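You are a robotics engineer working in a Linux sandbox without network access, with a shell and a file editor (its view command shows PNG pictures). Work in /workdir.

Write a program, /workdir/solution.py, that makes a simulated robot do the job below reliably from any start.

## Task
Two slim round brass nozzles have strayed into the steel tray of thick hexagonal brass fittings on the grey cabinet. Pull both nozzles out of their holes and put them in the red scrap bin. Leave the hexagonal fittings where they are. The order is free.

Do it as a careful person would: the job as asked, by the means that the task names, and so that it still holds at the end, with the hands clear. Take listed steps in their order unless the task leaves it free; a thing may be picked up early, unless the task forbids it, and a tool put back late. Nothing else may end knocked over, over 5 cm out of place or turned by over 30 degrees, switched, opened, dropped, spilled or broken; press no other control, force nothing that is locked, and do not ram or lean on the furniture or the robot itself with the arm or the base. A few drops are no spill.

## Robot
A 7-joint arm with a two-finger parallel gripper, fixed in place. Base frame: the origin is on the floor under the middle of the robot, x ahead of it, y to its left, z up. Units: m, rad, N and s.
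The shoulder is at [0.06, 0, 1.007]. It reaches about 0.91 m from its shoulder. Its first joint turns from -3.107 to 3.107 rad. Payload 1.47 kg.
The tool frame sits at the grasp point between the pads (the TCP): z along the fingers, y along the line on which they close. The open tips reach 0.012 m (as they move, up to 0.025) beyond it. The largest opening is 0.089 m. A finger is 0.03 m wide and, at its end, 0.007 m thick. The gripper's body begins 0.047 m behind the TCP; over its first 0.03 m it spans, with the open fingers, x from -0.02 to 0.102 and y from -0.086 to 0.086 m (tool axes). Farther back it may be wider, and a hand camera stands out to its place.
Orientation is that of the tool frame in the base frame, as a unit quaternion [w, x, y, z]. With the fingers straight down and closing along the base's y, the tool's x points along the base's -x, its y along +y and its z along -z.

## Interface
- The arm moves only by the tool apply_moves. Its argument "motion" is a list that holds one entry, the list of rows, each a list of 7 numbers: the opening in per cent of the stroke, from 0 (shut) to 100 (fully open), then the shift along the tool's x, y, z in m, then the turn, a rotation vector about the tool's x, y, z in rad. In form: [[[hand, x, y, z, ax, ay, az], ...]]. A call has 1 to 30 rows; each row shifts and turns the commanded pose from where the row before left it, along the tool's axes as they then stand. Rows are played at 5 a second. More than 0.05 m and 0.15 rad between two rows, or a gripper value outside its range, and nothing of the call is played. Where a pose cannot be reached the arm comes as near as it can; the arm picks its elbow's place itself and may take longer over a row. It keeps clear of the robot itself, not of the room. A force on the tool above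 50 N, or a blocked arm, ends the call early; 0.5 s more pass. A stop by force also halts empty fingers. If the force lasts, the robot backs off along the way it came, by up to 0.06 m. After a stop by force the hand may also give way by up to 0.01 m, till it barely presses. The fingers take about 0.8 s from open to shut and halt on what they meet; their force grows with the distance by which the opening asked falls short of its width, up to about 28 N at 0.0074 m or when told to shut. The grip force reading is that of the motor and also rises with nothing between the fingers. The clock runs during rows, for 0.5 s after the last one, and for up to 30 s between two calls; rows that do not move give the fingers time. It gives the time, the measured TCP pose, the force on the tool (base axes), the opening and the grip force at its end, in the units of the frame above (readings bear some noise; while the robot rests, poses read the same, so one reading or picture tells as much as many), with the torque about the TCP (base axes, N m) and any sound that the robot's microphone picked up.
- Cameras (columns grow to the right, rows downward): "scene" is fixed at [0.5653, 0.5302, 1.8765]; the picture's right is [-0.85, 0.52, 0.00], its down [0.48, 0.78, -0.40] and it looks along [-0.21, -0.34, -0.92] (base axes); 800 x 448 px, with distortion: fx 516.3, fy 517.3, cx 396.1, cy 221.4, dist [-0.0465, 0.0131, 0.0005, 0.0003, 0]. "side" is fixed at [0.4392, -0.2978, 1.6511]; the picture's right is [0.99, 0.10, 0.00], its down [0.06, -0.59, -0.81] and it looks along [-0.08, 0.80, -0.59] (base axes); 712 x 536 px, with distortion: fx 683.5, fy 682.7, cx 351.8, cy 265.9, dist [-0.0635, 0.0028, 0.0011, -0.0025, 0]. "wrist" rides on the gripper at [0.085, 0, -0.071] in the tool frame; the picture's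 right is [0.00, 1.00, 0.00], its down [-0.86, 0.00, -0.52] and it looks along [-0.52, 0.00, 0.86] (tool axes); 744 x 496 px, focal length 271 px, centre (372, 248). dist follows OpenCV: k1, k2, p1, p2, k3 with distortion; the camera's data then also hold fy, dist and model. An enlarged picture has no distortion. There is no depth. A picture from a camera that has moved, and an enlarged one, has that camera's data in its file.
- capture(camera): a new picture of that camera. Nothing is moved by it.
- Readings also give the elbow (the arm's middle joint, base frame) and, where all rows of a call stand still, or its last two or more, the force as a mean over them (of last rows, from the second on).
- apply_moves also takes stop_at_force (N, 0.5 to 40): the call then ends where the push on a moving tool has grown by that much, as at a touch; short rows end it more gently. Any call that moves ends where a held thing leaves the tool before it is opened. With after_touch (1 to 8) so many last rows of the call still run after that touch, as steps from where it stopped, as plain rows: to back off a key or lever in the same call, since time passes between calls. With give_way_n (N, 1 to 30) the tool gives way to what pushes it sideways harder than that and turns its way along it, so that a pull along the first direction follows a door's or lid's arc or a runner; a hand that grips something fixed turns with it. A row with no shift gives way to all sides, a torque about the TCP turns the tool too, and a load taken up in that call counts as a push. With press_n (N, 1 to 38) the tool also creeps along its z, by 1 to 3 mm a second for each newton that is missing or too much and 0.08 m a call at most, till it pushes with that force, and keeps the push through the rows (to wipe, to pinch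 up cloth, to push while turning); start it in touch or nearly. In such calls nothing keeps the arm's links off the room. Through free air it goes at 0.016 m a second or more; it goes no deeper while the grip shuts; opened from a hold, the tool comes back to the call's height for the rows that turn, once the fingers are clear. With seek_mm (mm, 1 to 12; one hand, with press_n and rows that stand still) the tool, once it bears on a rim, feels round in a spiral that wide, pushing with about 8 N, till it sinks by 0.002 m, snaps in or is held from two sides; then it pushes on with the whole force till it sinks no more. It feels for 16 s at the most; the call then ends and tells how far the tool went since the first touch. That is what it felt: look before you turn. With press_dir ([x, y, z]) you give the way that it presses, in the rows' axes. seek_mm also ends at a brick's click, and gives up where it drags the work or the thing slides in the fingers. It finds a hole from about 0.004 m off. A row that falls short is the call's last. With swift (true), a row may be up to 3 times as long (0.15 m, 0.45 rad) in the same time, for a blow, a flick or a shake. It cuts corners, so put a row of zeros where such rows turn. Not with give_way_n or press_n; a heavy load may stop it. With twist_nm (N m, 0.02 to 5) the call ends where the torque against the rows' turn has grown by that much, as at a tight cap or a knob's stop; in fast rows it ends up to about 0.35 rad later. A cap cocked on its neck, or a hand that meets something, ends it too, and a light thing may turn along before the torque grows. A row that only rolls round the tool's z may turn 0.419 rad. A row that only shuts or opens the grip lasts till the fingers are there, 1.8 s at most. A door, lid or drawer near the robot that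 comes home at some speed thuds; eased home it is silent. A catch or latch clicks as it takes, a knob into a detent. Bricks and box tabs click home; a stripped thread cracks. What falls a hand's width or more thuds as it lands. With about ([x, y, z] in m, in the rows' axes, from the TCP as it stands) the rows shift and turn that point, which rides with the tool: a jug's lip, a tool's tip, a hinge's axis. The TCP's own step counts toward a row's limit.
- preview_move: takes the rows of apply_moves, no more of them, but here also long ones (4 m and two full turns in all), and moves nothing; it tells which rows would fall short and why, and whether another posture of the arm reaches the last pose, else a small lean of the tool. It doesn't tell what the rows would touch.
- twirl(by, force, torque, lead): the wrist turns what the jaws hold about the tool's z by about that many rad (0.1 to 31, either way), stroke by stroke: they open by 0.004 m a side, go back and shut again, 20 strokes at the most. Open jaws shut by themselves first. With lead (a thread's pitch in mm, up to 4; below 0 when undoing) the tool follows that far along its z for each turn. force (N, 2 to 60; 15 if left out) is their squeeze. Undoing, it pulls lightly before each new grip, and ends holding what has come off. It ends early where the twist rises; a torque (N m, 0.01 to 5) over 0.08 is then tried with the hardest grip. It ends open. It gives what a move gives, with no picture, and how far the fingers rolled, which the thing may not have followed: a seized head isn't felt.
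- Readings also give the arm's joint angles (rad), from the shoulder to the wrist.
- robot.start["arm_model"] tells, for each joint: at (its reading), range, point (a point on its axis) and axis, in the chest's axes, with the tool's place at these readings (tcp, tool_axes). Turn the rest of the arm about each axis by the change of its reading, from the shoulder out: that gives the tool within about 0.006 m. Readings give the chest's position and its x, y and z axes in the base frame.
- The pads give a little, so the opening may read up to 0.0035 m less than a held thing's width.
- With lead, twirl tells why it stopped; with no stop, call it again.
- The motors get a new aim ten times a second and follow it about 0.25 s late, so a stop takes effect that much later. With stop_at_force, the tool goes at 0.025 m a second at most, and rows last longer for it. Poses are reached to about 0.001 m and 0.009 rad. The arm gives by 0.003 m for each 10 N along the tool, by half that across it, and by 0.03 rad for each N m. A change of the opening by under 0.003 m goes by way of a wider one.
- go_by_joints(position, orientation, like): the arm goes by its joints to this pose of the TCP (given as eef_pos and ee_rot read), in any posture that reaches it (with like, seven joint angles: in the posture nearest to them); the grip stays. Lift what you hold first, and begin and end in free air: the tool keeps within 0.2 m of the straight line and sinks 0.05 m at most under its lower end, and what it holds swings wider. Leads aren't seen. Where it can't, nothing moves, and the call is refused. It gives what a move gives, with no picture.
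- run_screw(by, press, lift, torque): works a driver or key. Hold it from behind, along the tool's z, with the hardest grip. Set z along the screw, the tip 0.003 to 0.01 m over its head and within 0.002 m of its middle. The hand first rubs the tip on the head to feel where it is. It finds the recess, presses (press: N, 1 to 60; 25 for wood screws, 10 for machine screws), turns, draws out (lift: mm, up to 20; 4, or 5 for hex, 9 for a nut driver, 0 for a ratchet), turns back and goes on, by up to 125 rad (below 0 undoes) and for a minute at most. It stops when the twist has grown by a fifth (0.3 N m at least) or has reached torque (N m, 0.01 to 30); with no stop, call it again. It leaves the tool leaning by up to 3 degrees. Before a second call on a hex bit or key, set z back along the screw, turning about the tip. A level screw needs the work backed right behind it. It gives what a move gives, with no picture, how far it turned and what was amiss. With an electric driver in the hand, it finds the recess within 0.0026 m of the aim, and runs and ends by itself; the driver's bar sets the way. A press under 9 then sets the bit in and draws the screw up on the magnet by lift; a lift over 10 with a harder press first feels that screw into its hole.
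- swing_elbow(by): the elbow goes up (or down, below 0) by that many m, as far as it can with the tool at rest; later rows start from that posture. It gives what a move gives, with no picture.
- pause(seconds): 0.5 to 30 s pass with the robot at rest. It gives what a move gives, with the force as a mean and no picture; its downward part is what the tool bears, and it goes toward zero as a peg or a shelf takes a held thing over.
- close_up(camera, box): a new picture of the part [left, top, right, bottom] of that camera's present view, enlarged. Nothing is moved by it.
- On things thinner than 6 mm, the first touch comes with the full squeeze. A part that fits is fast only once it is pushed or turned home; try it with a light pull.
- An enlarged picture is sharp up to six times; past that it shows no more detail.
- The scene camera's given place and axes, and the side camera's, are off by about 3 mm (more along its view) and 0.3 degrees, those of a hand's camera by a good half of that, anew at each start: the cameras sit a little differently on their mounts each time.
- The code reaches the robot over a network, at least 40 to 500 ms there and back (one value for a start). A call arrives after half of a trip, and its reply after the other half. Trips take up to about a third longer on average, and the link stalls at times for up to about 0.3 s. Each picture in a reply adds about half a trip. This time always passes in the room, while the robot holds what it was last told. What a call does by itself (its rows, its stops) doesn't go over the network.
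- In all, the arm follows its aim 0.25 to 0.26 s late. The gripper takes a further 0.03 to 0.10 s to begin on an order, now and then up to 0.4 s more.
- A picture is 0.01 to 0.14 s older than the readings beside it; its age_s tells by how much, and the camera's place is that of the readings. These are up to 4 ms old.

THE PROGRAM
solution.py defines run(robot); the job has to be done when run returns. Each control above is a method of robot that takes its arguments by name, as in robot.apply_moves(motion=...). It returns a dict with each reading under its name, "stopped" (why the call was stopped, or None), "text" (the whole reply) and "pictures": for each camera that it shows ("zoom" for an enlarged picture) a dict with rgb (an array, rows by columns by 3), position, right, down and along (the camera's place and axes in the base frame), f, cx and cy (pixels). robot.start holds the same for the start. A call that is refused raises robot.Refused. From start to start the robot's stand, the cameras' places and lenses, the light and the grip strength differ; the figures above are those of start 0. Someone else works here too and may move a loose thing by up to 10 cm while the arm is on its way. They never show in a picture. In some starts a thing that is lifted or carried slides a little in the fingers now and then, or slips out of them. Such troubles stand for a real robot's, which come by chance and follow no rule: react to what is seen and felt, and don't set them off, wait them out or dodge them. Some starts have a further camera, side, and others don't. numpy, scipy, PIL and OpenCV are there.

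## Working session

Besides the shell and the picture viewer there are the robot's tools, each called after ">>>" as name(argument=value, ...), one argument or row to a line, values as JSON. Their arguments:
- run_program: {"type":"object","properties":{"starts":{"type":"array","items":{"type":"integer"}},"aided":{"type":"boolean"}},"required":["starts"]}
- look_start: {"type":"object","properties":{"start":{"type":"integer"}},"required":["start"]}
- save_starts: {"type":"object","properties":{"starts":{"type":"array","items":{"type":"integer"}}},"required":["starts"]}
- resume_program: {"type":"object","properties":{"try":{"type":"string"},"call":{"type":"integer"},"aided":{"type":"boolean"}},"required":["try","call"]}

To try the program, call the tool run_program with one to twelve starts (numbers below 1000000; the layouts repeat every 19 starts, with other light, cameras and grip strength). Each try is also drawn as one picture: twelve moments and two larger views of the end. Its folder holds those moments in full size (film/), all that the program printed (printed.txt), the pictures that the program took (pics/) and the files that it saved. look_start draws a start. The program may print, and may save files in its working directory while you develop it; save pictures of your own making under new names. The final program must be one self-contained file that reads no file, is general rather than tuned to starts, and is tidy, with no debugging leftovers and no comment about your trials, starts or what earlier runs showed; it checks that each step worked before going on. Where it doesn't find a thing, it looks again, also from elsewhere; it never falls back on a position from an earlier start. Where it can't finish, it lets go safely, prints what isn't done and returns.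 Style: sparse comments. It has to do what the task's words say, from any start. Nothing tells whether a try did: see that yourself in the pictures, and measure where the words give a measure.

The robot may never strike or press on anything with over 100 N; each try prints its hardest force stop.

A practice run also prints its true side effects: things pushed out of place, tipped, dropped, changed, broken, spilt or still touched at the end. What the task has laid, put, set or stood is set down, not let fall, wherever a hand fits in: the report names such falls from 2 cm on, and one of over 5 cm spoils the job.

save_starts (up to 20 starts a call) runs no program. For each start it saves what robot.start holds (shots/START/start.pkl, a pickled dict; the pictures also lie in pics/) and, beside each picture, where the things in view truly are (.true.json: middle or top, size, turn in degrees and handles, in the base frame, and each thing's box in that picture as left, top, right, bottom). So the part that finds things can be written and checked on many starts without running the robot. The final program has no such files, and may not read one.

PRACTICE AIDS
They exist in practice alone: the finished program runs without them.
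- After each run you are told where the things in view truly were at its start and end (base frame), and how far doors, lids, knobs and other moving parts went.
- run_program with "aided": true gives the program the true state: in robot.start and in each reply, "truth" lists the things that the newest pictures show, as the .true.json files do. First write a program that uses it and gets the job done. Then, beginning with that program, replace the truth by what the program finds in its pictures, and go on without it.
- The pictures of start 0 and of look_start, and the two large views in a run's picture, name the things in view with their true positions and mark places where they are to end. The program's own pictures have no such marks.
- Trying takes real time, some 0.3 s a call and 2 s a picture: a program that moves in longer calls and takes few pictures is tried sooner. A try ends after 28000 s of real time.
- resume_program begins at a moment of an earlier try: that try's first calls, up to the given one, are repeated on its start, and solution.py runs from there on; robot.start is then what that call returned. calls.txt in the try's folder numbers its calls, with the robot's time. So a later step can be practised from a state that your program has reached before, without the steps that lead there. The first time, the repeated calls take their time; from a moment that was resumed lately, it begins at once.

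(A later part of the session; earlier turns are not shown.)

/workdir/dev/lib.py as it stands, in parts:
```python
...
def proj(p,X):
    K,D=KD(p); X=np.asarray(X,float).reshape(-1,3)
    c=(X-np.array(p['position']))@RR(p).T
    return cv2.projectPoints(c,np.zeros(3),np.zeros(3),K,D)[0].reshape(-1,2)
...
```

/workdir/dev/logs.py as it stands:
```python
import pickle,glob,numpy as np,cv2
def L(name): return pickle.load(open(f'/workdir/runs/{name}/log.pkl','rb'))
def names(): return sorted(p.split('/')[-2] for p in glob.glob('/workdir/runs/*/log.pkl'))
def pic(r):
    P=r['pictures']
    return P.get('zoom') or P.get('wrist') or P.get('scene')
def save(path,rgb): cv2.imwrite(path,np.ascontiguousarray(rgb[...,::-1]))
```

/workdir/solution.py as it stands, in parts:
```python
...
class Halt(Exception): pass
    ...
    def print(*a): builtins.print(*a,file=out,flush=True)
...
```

```bash
cd /workdir/dev && sed -i "s#runs/\*/log.pkl#runs/00[567]*/log.pkl#" logs.py && python -c "
from logs import *
for n in names():
    l=L(n); print(n,[t for t,_ in l])
l=L('006_start22')
ims=[pic(r)['rgb'] for t,r in l[1:]]
print([i.shape for i in ims])
print({k:v for k,v in pic(l[1][1]).items() if k!='rgb'})
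print(l[1][1]['truth'])
save('/tmp/a.png',np.vstack([np.hstack(ims[0:2]),np.hstack(ims[2:4]),np.hstack(ims[-2:])]))
"
```

```text
005_start0 ['start', 'survey1', 'survey2', 'hover', 'lifted', 'over', 'hover', 'lifted', 'over', 'end1', 'end2']
005_start1 ['start', 'survey1', 'survey2', 'hover', 'lifted', 'over', 'hover', 'lifted', 'over', 'end1', 'end2']
005_start12 ['start', 'survey1', 'survey2', 'hover', 'lifted', 'over', 'hover', 'lifted', 'over', 'end1', 'end2']
005_start13 ['start', 'survey1', 'survey2', 'hover', 'lifted', 'end1', 'end2']
005_start16 ['start', 'survey1', 'survey2', 'hover', 'lifted', 'over', 'hover', 'lifted', 'over', 'end1', 'end2']
005_start17 ['start', 'survey1', 'survey2', 'hover', 'lifted', 'over', 'hover', 'lifted', 'over', 'end1', 'end2']
005_start18 ['start', 'survey1', 'survey2', 'hover', 'lifted', 'over', 'hover', 'lifted', 'end1', 'end2']
005_start2 ['start', 'survey1', 'survey2', 'hover', 'lifted', 'over', 'hover', 'lifted', 'over', 'end1', 'end2']
005_start3 ['start', 'survey1', 'survey2', 'hover', 'lifted', 'over', 'hover', 'lifted', 'over', 'end1', 'end2']
005_start5 ['start', 'survey1', 'survey2', 'hover', 'lifted', 'end1', 'end2']
005_start6 ['start', 'survey1', 'survey2', 'hover', 'lifted', 'over', 'hover', 'lifted', 'over', 'end1', 'end2']
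005_start7 ['start', 'survey1', 'survey2', 'hover', 'lifted', 'over', 'hover', 'lifted', 'over', 'end1', 'end2']
006_start13 ['start', 'survey1', 'survey2', 'hover', 'end1', 'end2', 'zoom']
006_start20 ['start', 'survey1', 'survey2', 'hover', 'lifted', 'over', 'hover', 'lifted', 'over', 'end1', 'end2']
006_start21 ['start', 'survey1', 'survey2', 'hover', 'lifted', 'over', 'hover', 'lifted', 'over', 'end1', 'end2']
006_start22 ['start', 'survey1', 'survey2', 'hover', 'lifted', 'over', 'hover', 'end1', 'end2', 'zoom']
006_start23 ['start', 'survey1', 'survey2', 'hover', 'end1', 'end2', 'zoom']
006_start24 ['start', 'survey1', 'survey2', 'hover', 'lifted', 'over', 'hover', 'end1', 'end2', 'zoom']
006_start25 ['start', 'survey1', 'survey2', 'hover', 'lifted', 'over', 'hover', 'lifted', 'over', 'end1', 'end2']
006_start26 ['start', 'survey1', 'survey2', 'hover', 'end1', 'end2', 'zoom']
006_start27 ['start', 'survey1', 'survey2', 'hover', 'lifted', 'over', 'hover', 'lifted', 'over', 'end1', 'end2']
006_start28 ['start', 'survey1', 'survey2', 'hover', 'lifted', 'over', 'hover', 'lifted', 'over', 'end1', 'end2']
006_start29 ['start', 'survey1', 'survey2', 'hover', 'lifted', 'end1', 'end2', 'zoom']
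006_start30 ['start', 'survey1', 'survey2', 'hover', 'lifted', 'over', 'hover', 'lifted', 'over', 'end1', 'end2']
007_start31 ['start', 'survey1', 'survey2', 'hover', 'lifted', 'over', 'hover', 'lifted', 'over', 'end1', 'end2']
007_start32 ['start', 'survey1', 'survey2', 'hover', 'lifted', 'over', 'hover', 'lifted', 'over', 'end1', 'end2']
007_start33 ['start', 'survey1', 'survey2', 'hover', 'lifted', 'over', 'hover', 'end1', 'end2', 'zoom']
007_start34 ['start', 'survey1', 'survey2', 'hover', 'lifted', 'over', 'hover', 'lifted', 'over', 'end1', 'end2']
007_start35 ['start', 'survey1', 'survey2', 'hover', 'lifted', 'over', 'hover', 'lifted', 'over', 'end1', 'end2']
007_start36 ['start', 'survey1', 'survey2', 'hover', 'lifted', 'over', 'hover', 'lifted', 'over', 'end1', 'end2']
007_start37 ['start', 'survey1', 'survey2', 'hover', 'lifted', 'over', 'hover', 'lifted', 'end1', 'end2', 'zoom']
007_start38 ['start', 'survey1', 'survey2', 'hover', 'lifted', 'end1', 'end2', 'zoom']
007_start39 ['start', 'survey1', 'survey2', 'hover', 'lifted', 'over', 'hover', 'lifted', 'over', 'end1', 'end2']
007_start40 ['start', 'survey1', 'survey2', 'hover', 'lifted', 'over', 'hover', 'lifted', 'over', 'end1', 'end2']
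007_start41 ['start', 'survey1', 'survey2', 'hover', 'lifted', 'over', 'hover', 'lifted', 'over', 'end1', 'end2']
007_start42 ['start', 'survey1', 'survey2', 'hover', 'end1', 'end2', 'zoom']
[(496, 744, 3), (496, 744, 3), (496, 744, 3), (496, 744, 3), (496, 744, 3), (496, 744, 3), (496, 744, 3), (496, 744, 3), (496, 744, 3)]
{'position': array([0.5492, 0.4147, 1.3254]), 'right': array([ 0.709 , -0.7051, -0.0094]), 'down': array([-0.7051, -0.7091,  0.0051]), 'along': array([-0.0103,  0.003 , -0.9999]), 'f': 271.3, 'cx': 372.0, 'cy': 248.0, 'age_s': 0.038}
[{'name': 'brass nozzle', 'centre': [0.461, 0.536, 0.979], 'size': [0.022, 0.022, 0.05], 'yaw': -135.0, 'tilt': 0, 'foot_top_z': [0.954, 1.004]}, {'name': 'scrap bin', 'centre': [0.543, 0.373, 1.028], 'size': [0.15, 0.235, 0.125], 'yaw': -45.0, 'tilt': 0, 'foot_top_z': [0.966, 1.091], 'handles': [[0.462, 0.292, 1.031]]}, {'name': 'brass nozzle', 'centre': [0.382, 0.458, 0.979], 'size': [0.022, 0.022, 0.05], 'yaw': -135.0, 'tilt': 0, 'foot_top_z': [0.954, 1.004]}, {'name': 'brass fitting', 'centre': [0.617, 0.485, 0.979], 'size': [0.03, 0.026, 0.05], 'yaw': 105.0, 'tilt': 0, 'foot_top_z': [0.954, 1.004]}, {'name': 'brass fitting', 'centre': [0.591, 0.511, 0.979], 'size': [0.03, 0.026, 0.05], 'yaw': -78.0, 'tilt': 0, 'foot_top_z': [0.954, 1.004]}, {'name': 'brass fitting', 'centre': [0.565, 0.536, 0.979], 'size': [0.03, 0.026, 0.05], 'yaw': 47.0, 'tilt': 0, 'foot_top_z': [0.954, 1.004]}, {'name': 'finished parts tray', 'centre': [0.578, 0.497, 0.965], 'size': [0.476, 0.316, 0.066], 'yaw': -135.0, 'tilt': 0, 'foot_top_z': [0.932, 0.998]}, {'name': 'brass fitting', 'centre': [0.643, 0.51, 0.979], 'size': [0.03, 0.026, 0.05], 'yaw': -136.0, 'tilt': 0, 'foot_top_z': [0.954, 1.004]}, {'name': 'brass fitting', 'centre': [0.538,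 0.562, 0.979], 'size': [0.03, 0.026, 0.05], 'yaw': -22.0, 'tilt': 0, 'foot_top_z': [0.954, 1.004]}, {'name': 'brass fitting', 'centre': [0.669, 0.484, 0.979], 'size': [0.03, 0.026, 0.05], 'yaw': -133.0, 'tilt': 0, 'foot_top_z': [0.954, 1.004]}, {'name': 'brass fitting', 'centre': [0.617, 0.536, 0.979], 'size': [0.03, 0.026, 0.05], 'yaw': -18.0, 'tilt': 0, 'foot_top_z': [0.954, 1.004]}, {'name': 'brass fitting', 'centre': [0.695, 0.458, 0.979], 'size': [0.03, 0.026, 0.05], 'yaw': 115.0, 'tilt': 0, 'foot_top_z': [0.954, 1.004]}, {'name': 'brass fitting', 'centre': [0.59, 0.562, 0.979], 'size': [0.03, 0.026, 0.05], 'yaw': 112.0, 'tilt': 0, 'foot_top_z': [0.954, 1.004]}, {'name': 'brass fitting', 'centre': [0.513, 0.588, 0.979], 'size': [0.03, 0.026, 0.05], 'yaw': 98.0, 'tilt': 0, 'foot_top_z': [0.954, 1.004]}, {'name': 'brass fitting', 'centre': [0.564, 0.588, 0.979], 'size': [0.03, 0.026, 0.05], 'yaw': 32.0, 'tilt': 0, 'foot_top_z': [0.954, 1.004]}, {'name': 'brass fitting', 'centre': [0.668, 0.536, 0.979], 'size': [0.03, 0.026, 0.05], 'yaw': 50.0, 'tilt': 0, 'foot_top_z': [0.954, 1.004]}]
```

View /tmp/a.png

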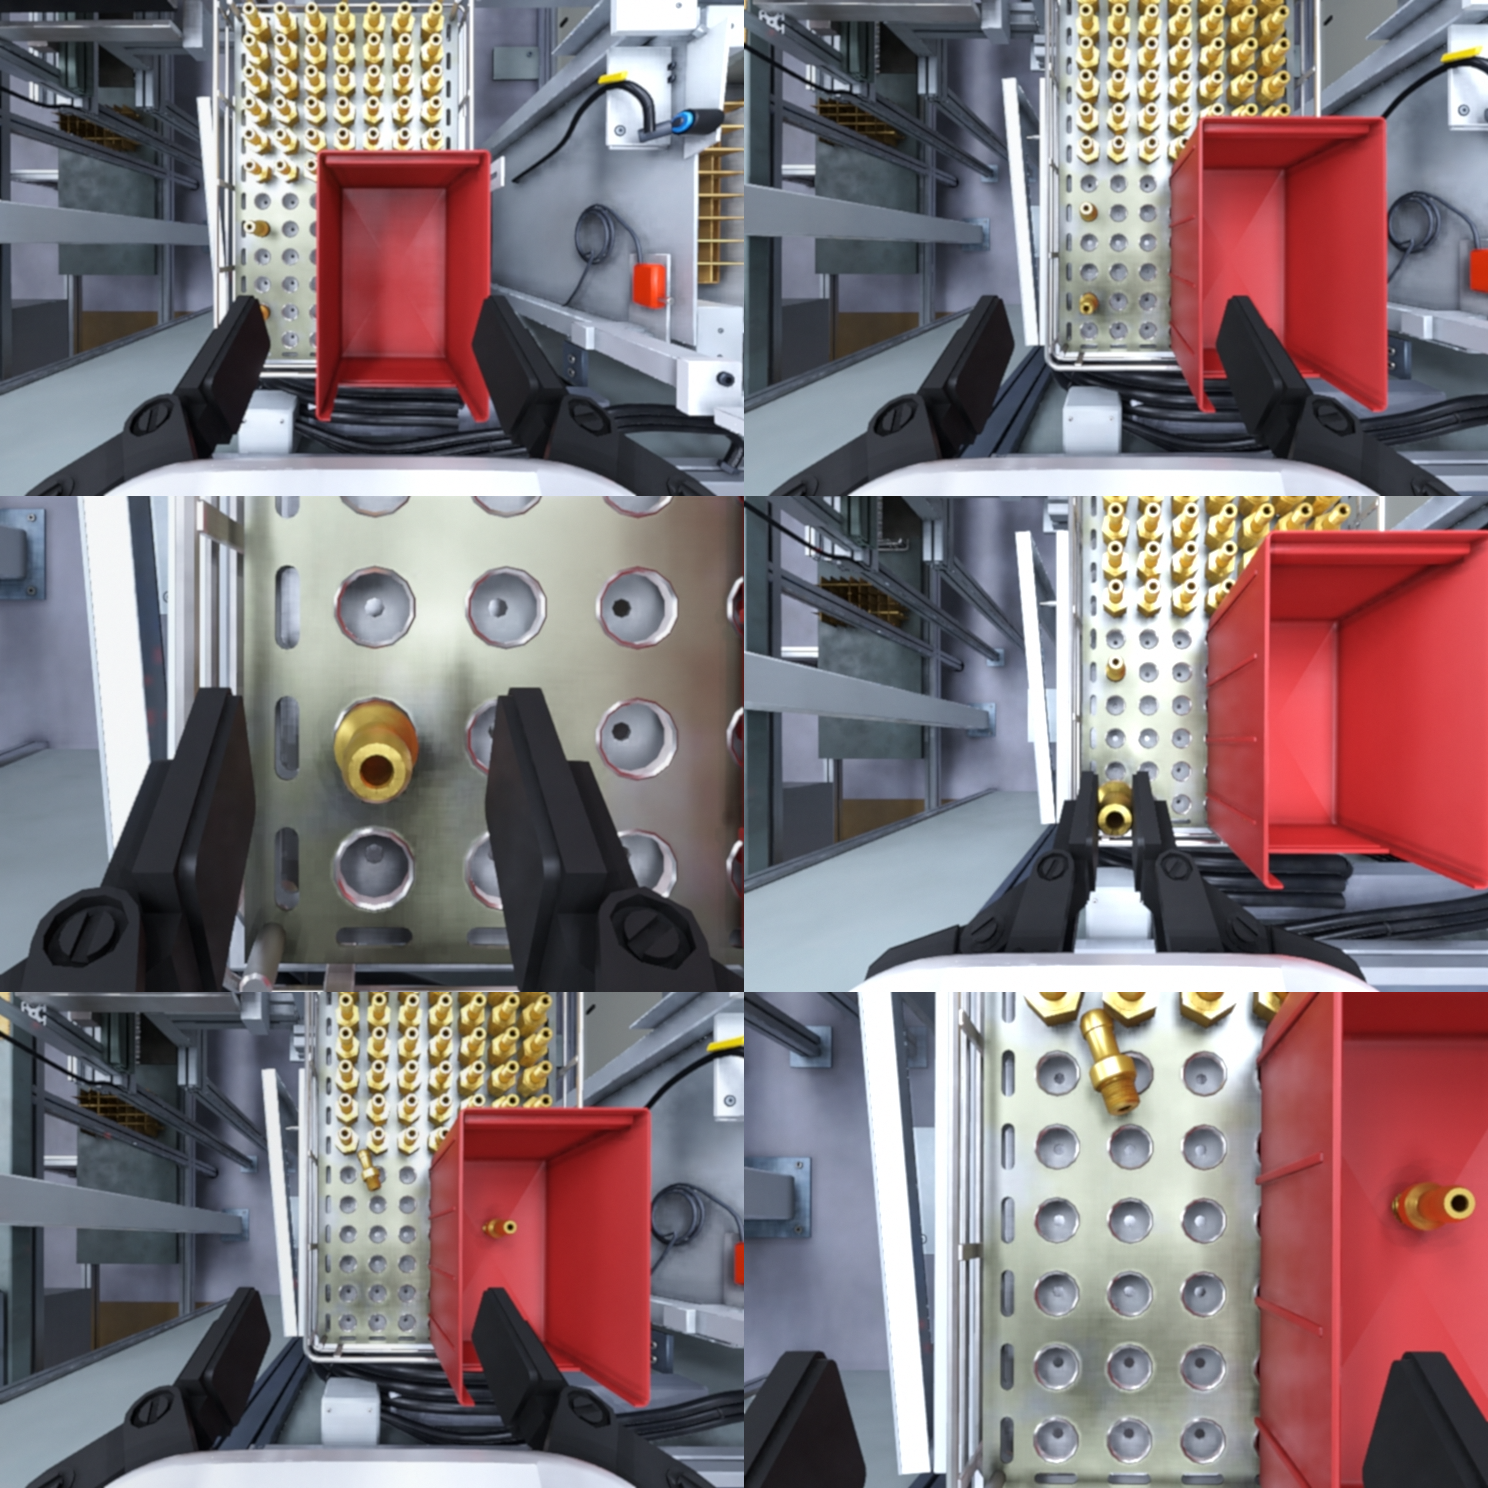

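```bash
cd /workdir/dev && python -c "
from logs import *
from lib import *
tiles=[]
for n in ['006_start22','006_start29','007_start38','006_start13','006_start24','007_start37']:
    l=L(n); r=l[-1][1]; p=pic(r)
    t=max([t for t in l[-2][1]['truth'] if 'noz' in t['name']],key=lambda t:t['tilt']); print(n,t)
    c=np.array(t['centre'])
    # rectify at centre height, 0.15mm/px
    g=np.mgrid[-240:240,-240:240]*0.00015
    P=c+(-g[0][...,None])*RT[:,0]+(-g[1][...,None])*RT[:,1]
    px=proj(p,P.reshape(-1,3)).reshape(480,480,2).astype(np.float32)
    tiles.append(cv2.remap(p['rgb'],px[...,0],px[...,1],cv2.INTER_CUBIC))
save('/tmp/a.png',np.vstack([np.hstack(tiles[:3]),np.hstack(tiles[3:])]))
"
```

```text
006_start22 {'name': 'brass nozzle', 'centre': [0.507, 0.546, 0.977], 'size': [0.022, 0.022, 0.05], 'yaw': -34.0, 'tilt': 97, 'foot_top_z': [0.958, 0.996]}
006_start29 {'name': 'brass nozzle', 'centre': [0.537, 0.49, 0.977], 'size': [0.022, 0.022, 0.05], 'yaw': -32.0, 'tilt': 97, 'foot_top_z': [0.962, 0.992]}
007_start38 {'name': 'brass nozzle', 'centre': [0.464, 0.416, 0.974], 'size': [0.022, 0.022, 0.05], 'yaw': 135.0, 'tilt': 91, 'foot_top_z': [0.96, 0.988]}
006_start13 {'name': 'brass nozzle', 'centre': [0.539, 0.481, 0.974], 'size': [0.022, 0.022, 0.05], 'yaw': -174.0, 'tilt': 91, 'foot_top_z': [0.96, 0.988]}
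006_start24 {'name': 'brass nozzle', 'centre': [0.474, 0.518, 0.991], 'size': [0.022, 0.022, 0.05], 'yaw': -149.0, 'tilt': 34, 'foot_top_z': [0.964, 1.019]}
007_start37 {'name': 'brass nozzle', 'centre': [0.503, 0.51, 0.991], 'size': [0.022, 0.022, 0.05], 'yaw': 107.0, 'tilt': 180, 'foot_top_z': [0.966, 1.016]}
```

View /tmp/a.png

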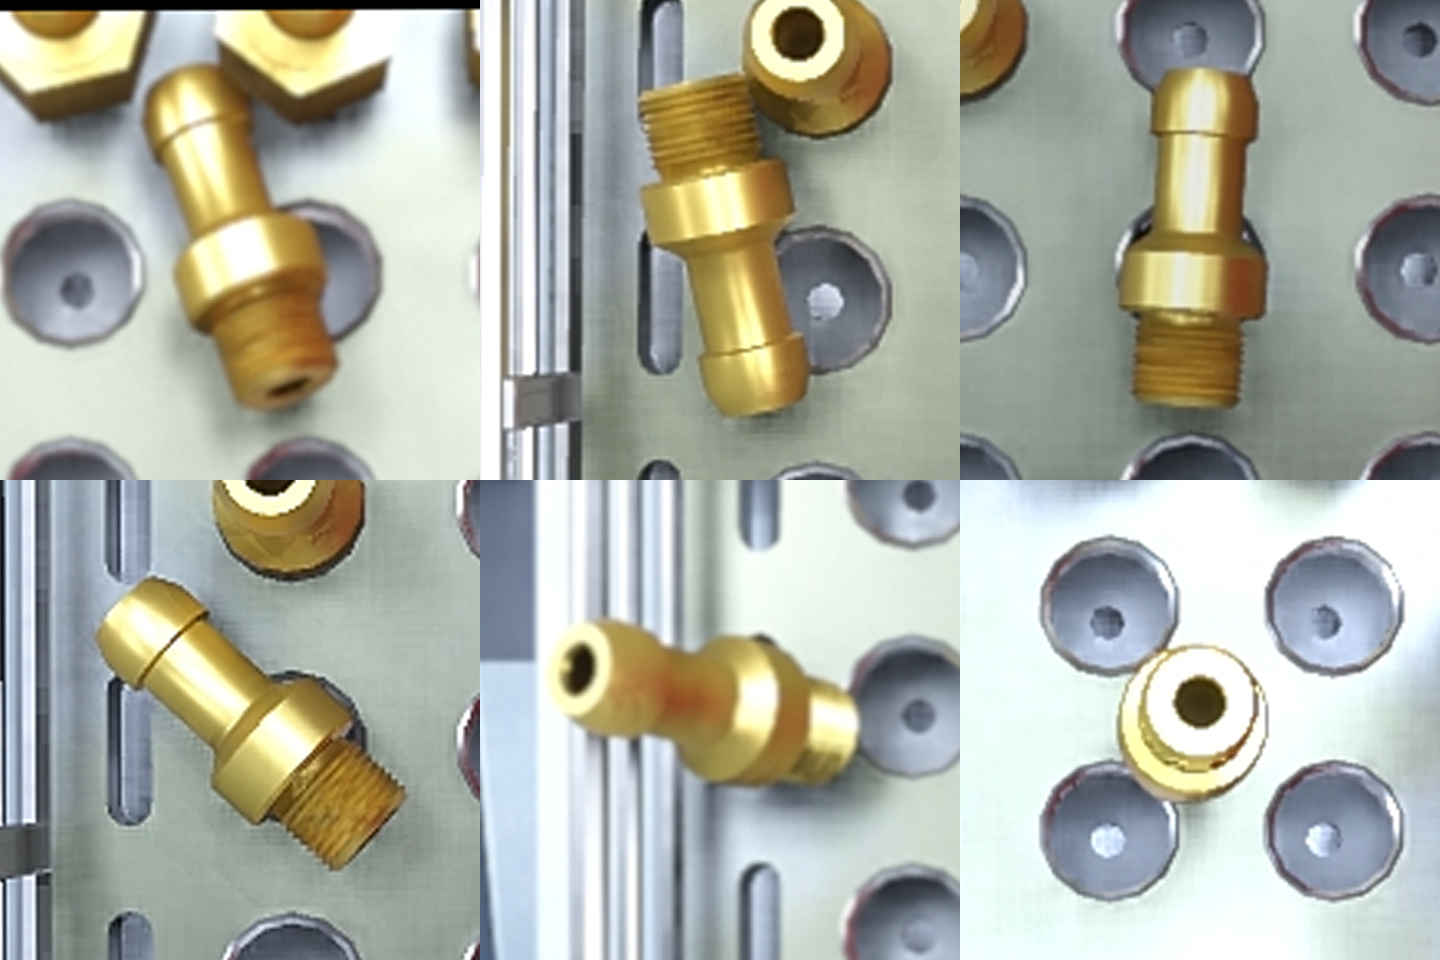

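```bash
cd /workdir/dev && cat > col.py <<'E'
from logs import *
from lib import *
import matplotlib; matplotlib.use('Agg'); import matplotlib.pyplot as plt
E
python -c "import matplotlib" ; python -c "
from logs import *
tiles=[]
for n in names():
    l=dict(L(n)); p=pic(l['end2'])
    tiles.append(p['rgb'][90:380,290:560])
tiles=[cv2.resize(t,None,fx=.8,fy=.8,interpolation=cv2.INTER_AREA) for t in tiles]
save('/tmp/a.png',np.vstack([np.hstack(tiles[i*9:i*9+9]) for i in range(4)]))
"
```

```text
Traceback (most recent call last):
  File "<string>", line 1, in <module>
    import matplotlib
ModuleNotFoundError: No module named 'matplotlib'
```

View /tmp/a.png

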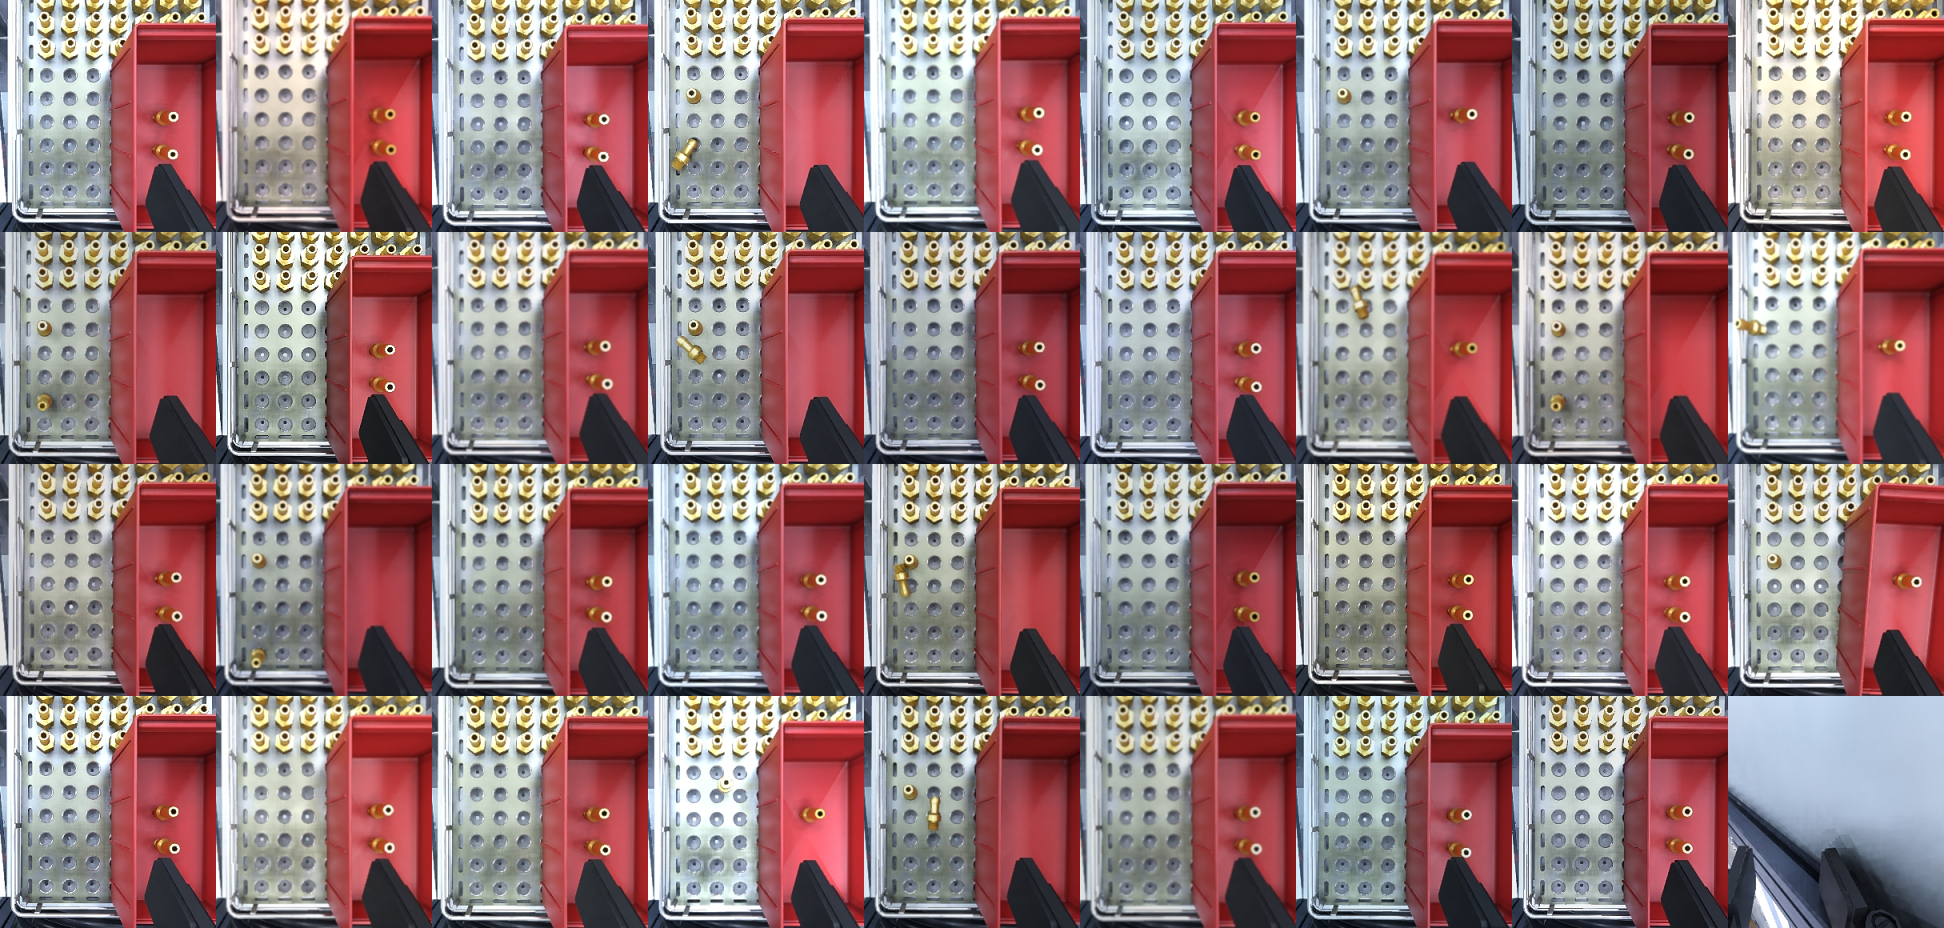

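```bash
cd /workdir/dev && cat > col.py <<'E'
from logs import *
from lib import *
def chroma(rgb):
    l=np.log(cv2.GaussianBlur(rgb.astype(np.float32),(0,0),.7)+20)
    rg,gb=l[...,0]-l[...,1],l[...,1]-l[...,2]
    return rg,gb,l[...,1]
if __name__=='__main__':
  tiles=[]
  for n in names()[:-1]:
    l=dict(L(n)); p=pic(l['survey2']); rg,gb,g=chroma(p['rgb'])
    T=l['survey2']['truth']; O=min([np.array(t['centre']) for t in T if 'noz' in t['name']],key=lambda c:c[0])*[1,1,0]
    def smp(P):
        px=proj(p,O+np.array(P)@RT.T).round().astype(int); return rg[px[:,1],px[:,0]],gb[px[:,1],px[:,0]]
    pl=smp([(u,v,.966) for u in np.arange(-.0185,.15,.037) for v in (-.0185,-.0555)])
    an=np.linspace(0,6.28,12)
    nz=smp([(u+.008*np.cos(a),.008*np.sin(a),.976) for u in (0,.111) for a in an])
    bn=smp([(u,v,.97) for u in np.arange(.03,.12,.02) for v in (-.15,-.17,-.19)])
    grey=(np.abs(rg)<.2)&(np.abs(gb)<.2)&(g>4.4)&(p['rgb'].max(2)<250)
    f=lambda a:'%5.2f %5.2f'%(a.min(),a.max())
    print(n[4:],'wb %5.2f %5.2f'%(np.median(rg[grey]),np.median(gb[grey])),'| plate',f(pl[0]),f(pl[1]),'| noz',f(nz[0]),f(nz[1]),'| bin',f(bn[0]),f(bn[1]))
E
python col.py
```

```text
start0 wb -0.10 -0.13 | plate -0.09 -0.06  0.02  0.04 | noz  0.00  0.28  0.06  0.74 | bin  0.63  0.91 -0.13 -0.11
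start1 wb  0.02 -0.07 | plate  0.03  0.06  0.06  0.09 | noz  0.11  0.48  0.15  0.76 | bin  0.91  1.02 -0.06 -0.04
start12 wb -0.08 -0.14 | plate -0.07 -0.05  0.02  0.03 | noz -0.00  0.28  0.04  0.69 | bin  0.52  0.87 -0.15 -0.12
start13 wb -0.08 -0.11 | plate -0.06 -0.04  0.03  0.05 | noz  0.00  0.32  0.04  0.81 | bin  0.60  0.87 -0.11 -0.09
start16 wb -0.10 -0.11 | plate -0.09 -0.05  0.03  0.05 | noz  0.00  0.27  0.12  0.74 | bin  0.61  0.90 -0.12 -0.09
start17 wb -0.12 -0.15 | plate -0.09 -0.08 -0.00  0.02 | noz -0.00  0.27  0.02  0.77 | bin  0.73  0.89 -0.14 -0.13
start18 wb -0.10 -0.12 | plate -0.08 -0.05  0.02  0.06 | noz -0.02  0.25  0.09  0.76 | bin  0.61  0.84 -0.13 -0.11
start2 wb -0.10 -0.12 | plate -0.08 -0.06  0.02  0.06 | noz -0.01  0.32  0.08  0.57 | bin  0.66  0.94 -0.13 -0.10
start3 wb -0.01 -0.04 | plate  0.01  0.03  0.10  0.12 | noz  0.01  0.39  0.11  0.69 | bin  0.70  1.02 -0.04 -0.01
start5 wb -0.06 -0.08 | plate -0.05 -0.02  0.05  0.08 | noz  0.02  0.39  0.10  0.82 | bin  0.64  0.90 -0.10 -0.06
start6 wb -0.08 -0.08 | plate -0.08 -0.04  0.06  0.09 | noz  0.01  0.29  0.09  0.93 | bin  0.60  0.90 -0.07 -0.04
start7 wb -0.05 -0.10 | plate -0.04 -0.02  0.04  0.06 | noz  0.03  0.34  0.13  0.69 | bin  0.63  0.90 -0.11 -0.08
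start13 wb -0.08 -0.11 | plate -0.06 -0.04  0.03  0.06 | noz  0.01  0.32  0.11  0.70 | bin  0.60  0.86 -0.11 -0.09
start20 wb -0.07 -0.12 | plate -0.06 -0.04  0.01  0.04 | noz  0.04  0.33  0.15  0.77 | bin  0.65  0.89 -0.14 -0.10
start21 wb -0.08 -0.13 | plate -0.08 -0.05 -0.01  0.02 | noz  0.01  0.28  0.06  0.64 | bin  0.60  0.90 -0.16 -0.13
start22 wb -0.06 -0.08 | plate -0.04 -0.02  0.05  0.08 | noz  0.01  0.43  0.09  0.61 | bin  0.82  0.96 -0.07 -0.05
start23 wb -0.03 -0.08 | plate -0.01  0.01  0.06  0.08 | noz  0.03  0.42  0.08  0.80 | bin  0.90  1.03 -0.08 -0.05
start24 wb -0.08 -0.10 | plate -0.07 -0.04  0.05  0.07 | noz  0.03  0.26  0.09  0.79 | bin  0.71  0.96 -0.09 -0.07
start25 wb -0.03 -0.08 | plate -0.02  0.00  0.06  0.09 | noz  0.04  0.28  0.10  0.91 | bin  0.64  0.95 -0.09 -0.06
start26 wb -0.06 -0.10 | plate -0.05 -0.02  0.04  0.06 | noz  0.04  0.40  0.19  0.69 | bin  0.70  0.96 -0.12 -0.08
start27 wb -0.07 -0.09 | plate -0.06 -0.03  0.05  0.08 | noz -0.00  0.35  0.13  0.62 | bin  0.65  0.91 -0.10 -0.07
start28 wb -0.11 -0.13 | plate -0.10 -0.07  0.01  0.03 | noz  0.00  0.29  0.12  0.66 | bin  0.61  0.89 -0.14 -0.11
start29 wb -0.06 -0.06 | plate -0.05 -0.02  0.06  0.11 | noz  0.02  0.31  0.18  0.87 | bin  0.63  0.97 -0.06 -0.03
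start30 wb -0.08 -0.11 | plate -0.07 -0.05  0.01  0.05 | noz  0.01  0.37  0.10  0.74 | bin  0.80  0.94 -0.12 -0.09
start31 wb -0.04 -0.03 | plate -0.03 -0.01  0.10  0.14 | noz  0.04  0.38  0.23  0.76 | bin  0.74  1.01 -0.05 -0.01
start32 wb -0.06 -0.11 | plate -0.04 -0.00  0.00  0.06 | noz  0.00  0.40  0.06  0.75 | bin  0.67  0.99 -0.11 -0.09
start33 wb -0.07 -0.09 | plate -0.05 -0.03  0.05  0.08 | noz  0.01  0.26  0.08  0.71 | bin  0.60  0.90 -0.09 -0.07
start34 wb -0.08 -0.12 | plate -0.07 -0.04  0.02  0.06 | noz  0.00  0.38  0.08  0.73 | bin  0.69  0.99 -0.12 -0.09
start35 wb -0.05 -0.07 | plate -0.03 -0.01  0.07  0.09 | noz  0.01  0.34  0.08  0.91 | bin  0.56  0.91 -0.06 -0.04
start36 wb -0.09 -0.09 | plate -0.08 -0.04  0.05  0.09 | noz  0.02  0.27  0.19  0.71 | bin  0.66  0.93 -0.09 -0.07
start37 wb -0.10 -0.13 | plate -0.09 -0.00 -0.00  0.05 | noz -0.00  0.29  0.05  0.79 | bin  0.77  0.91 -0.12 -0.10
start38 wb -0.08 -0.09 | plate -0.07 -0.05  0.04  0.07 | noz  0.01  0.33  0.20  0.64 | bin  0.64  0.93 -0.10 -0.07
start39 wb -0.06 -0.08 | plate -0.06 -0.02  0.05  0.07 | noz  0.02  0.35  0.16  0.75 | bin  0.59  0.91 -0.09 -0.06
start40 wb -0.13 -0.12 | plate -0.11 -0.10  0.02  0.04 | noz -0.03  0.21  0.10  0.72 | bin  0.50  0.84 -0.13 -0.10
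start41 wb -0.08 -0.12 | plate -0.07 -0.04  0.02  0.04 | noz  0.00  0.34  0.11  0.70 | bin  0.58  0.87 -0.14 -0.11
```

```bash
cd /workdir/dev && cat > binfit.py <<'E'
from logs import *
from lib import *
from col import chroma
from scipy.optimize import minimize
from scipy.spatial.transform import Rotation as Rot
V=[]
for n in names()[:-1:3]:
    l=dict(L(n)); 
    for tag,cam in (('start','scene'),('start','side'),('survey1','wrist'),('survey2','wrist')):
        if cam not in l[tag]['pictures']: continue
        p=l[tag]['pictures'][cam]; rg,gb,g=chroma(p['rgb'])
        red=(rg>.35)&(gb<.15)
        Lm=np.where(red,1.,np.where(p['rgb'].max(2)<70,0,-1.)).astype(np.float32)
        c=np.array([t['centre'] for t in l['survey1']['truth'] if 'bin' in t['name']][0]); c[2]=.966
        V.append((p,Lm,c,cam))
def faces(q):
    fb,ff,fw,tb,tf,tw,lf,lh,H=q
    lw=fw+(tw-fw)*lh/H
    F=[[(fb,fw,0),(fb,-fw,0),(ff,-fw,0),(ff,fw,0)],[(fb,fw,0),(fb,-fw,0),(tb,-tw,H),(tb,tw,H)],[(ff,fw,0),(ff,-fw,0),(lf,-lw,lh),(lf,lw,lh)]]
    for s in (1,-1): F.append([(fb,s*fw,0),(tb,s*tw,H),(tf,s*tw,H),(lf,s*lw,lh),(ff,s*fw,0)])
    return F
def sil(p,c,q):
    m=np.zeros(p['rgb'].shape[:2],np.uint8)
    for f in faces(q): cv2.fillPoly(m,[(proj(p,c+np.array(f)@RT.T)*16).astype(np.int32)],1,shift=4)
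    return m
def cost(q): return -sum((sil(p,c,q/100)*Lm).sum()*(1 if cam=='wrist' else 2) for p,Lm,c,cam in V)/1e4
q=np.array([.105,-.10,.065,.1175,-.1175,.075,-.115,.065,.125])
r=minimize(cost,q*100,method='Powell',options=dict(xtol=1e-2,ftol=1e-4,maxiter=4)); q=r.x/100; print(q.round(4),r.fun)
tiles=[]
for p,Lm,c,cam in V[:8]:
    im=cv2.resize(p['rgb'],None,fx=2,fy=2,interpolation=cv2.INTER_CUBIC)
    for f in faces(q): cv2.polylines(im,[((proj(p,c+np.array(f)@RT.T)*2+.5)*16).astype(np.int32)],True,(0,255,0),1,shift=4)
    x,y=(proj(p,c+[0,0,.07])[0]*2).astype(int); im=np.pad(im,((350,350),(250,250),(0,0)))
    tiles.append(im[y:y+700,x:x+500])
save('/tmp/a.png',np.vstack([np.hstack(tiles[:4]),np.hstack(tiles[4:])]))
E
time python binfit.py
```

```text
[ 0.1059 -0.1023  0.0699  0.1175 -0.1217  0.0739 -0.121   0.0623  0.1251] -189.0147
real	0m28.218s
user	0m27.350s
sys	0m0.552s
```

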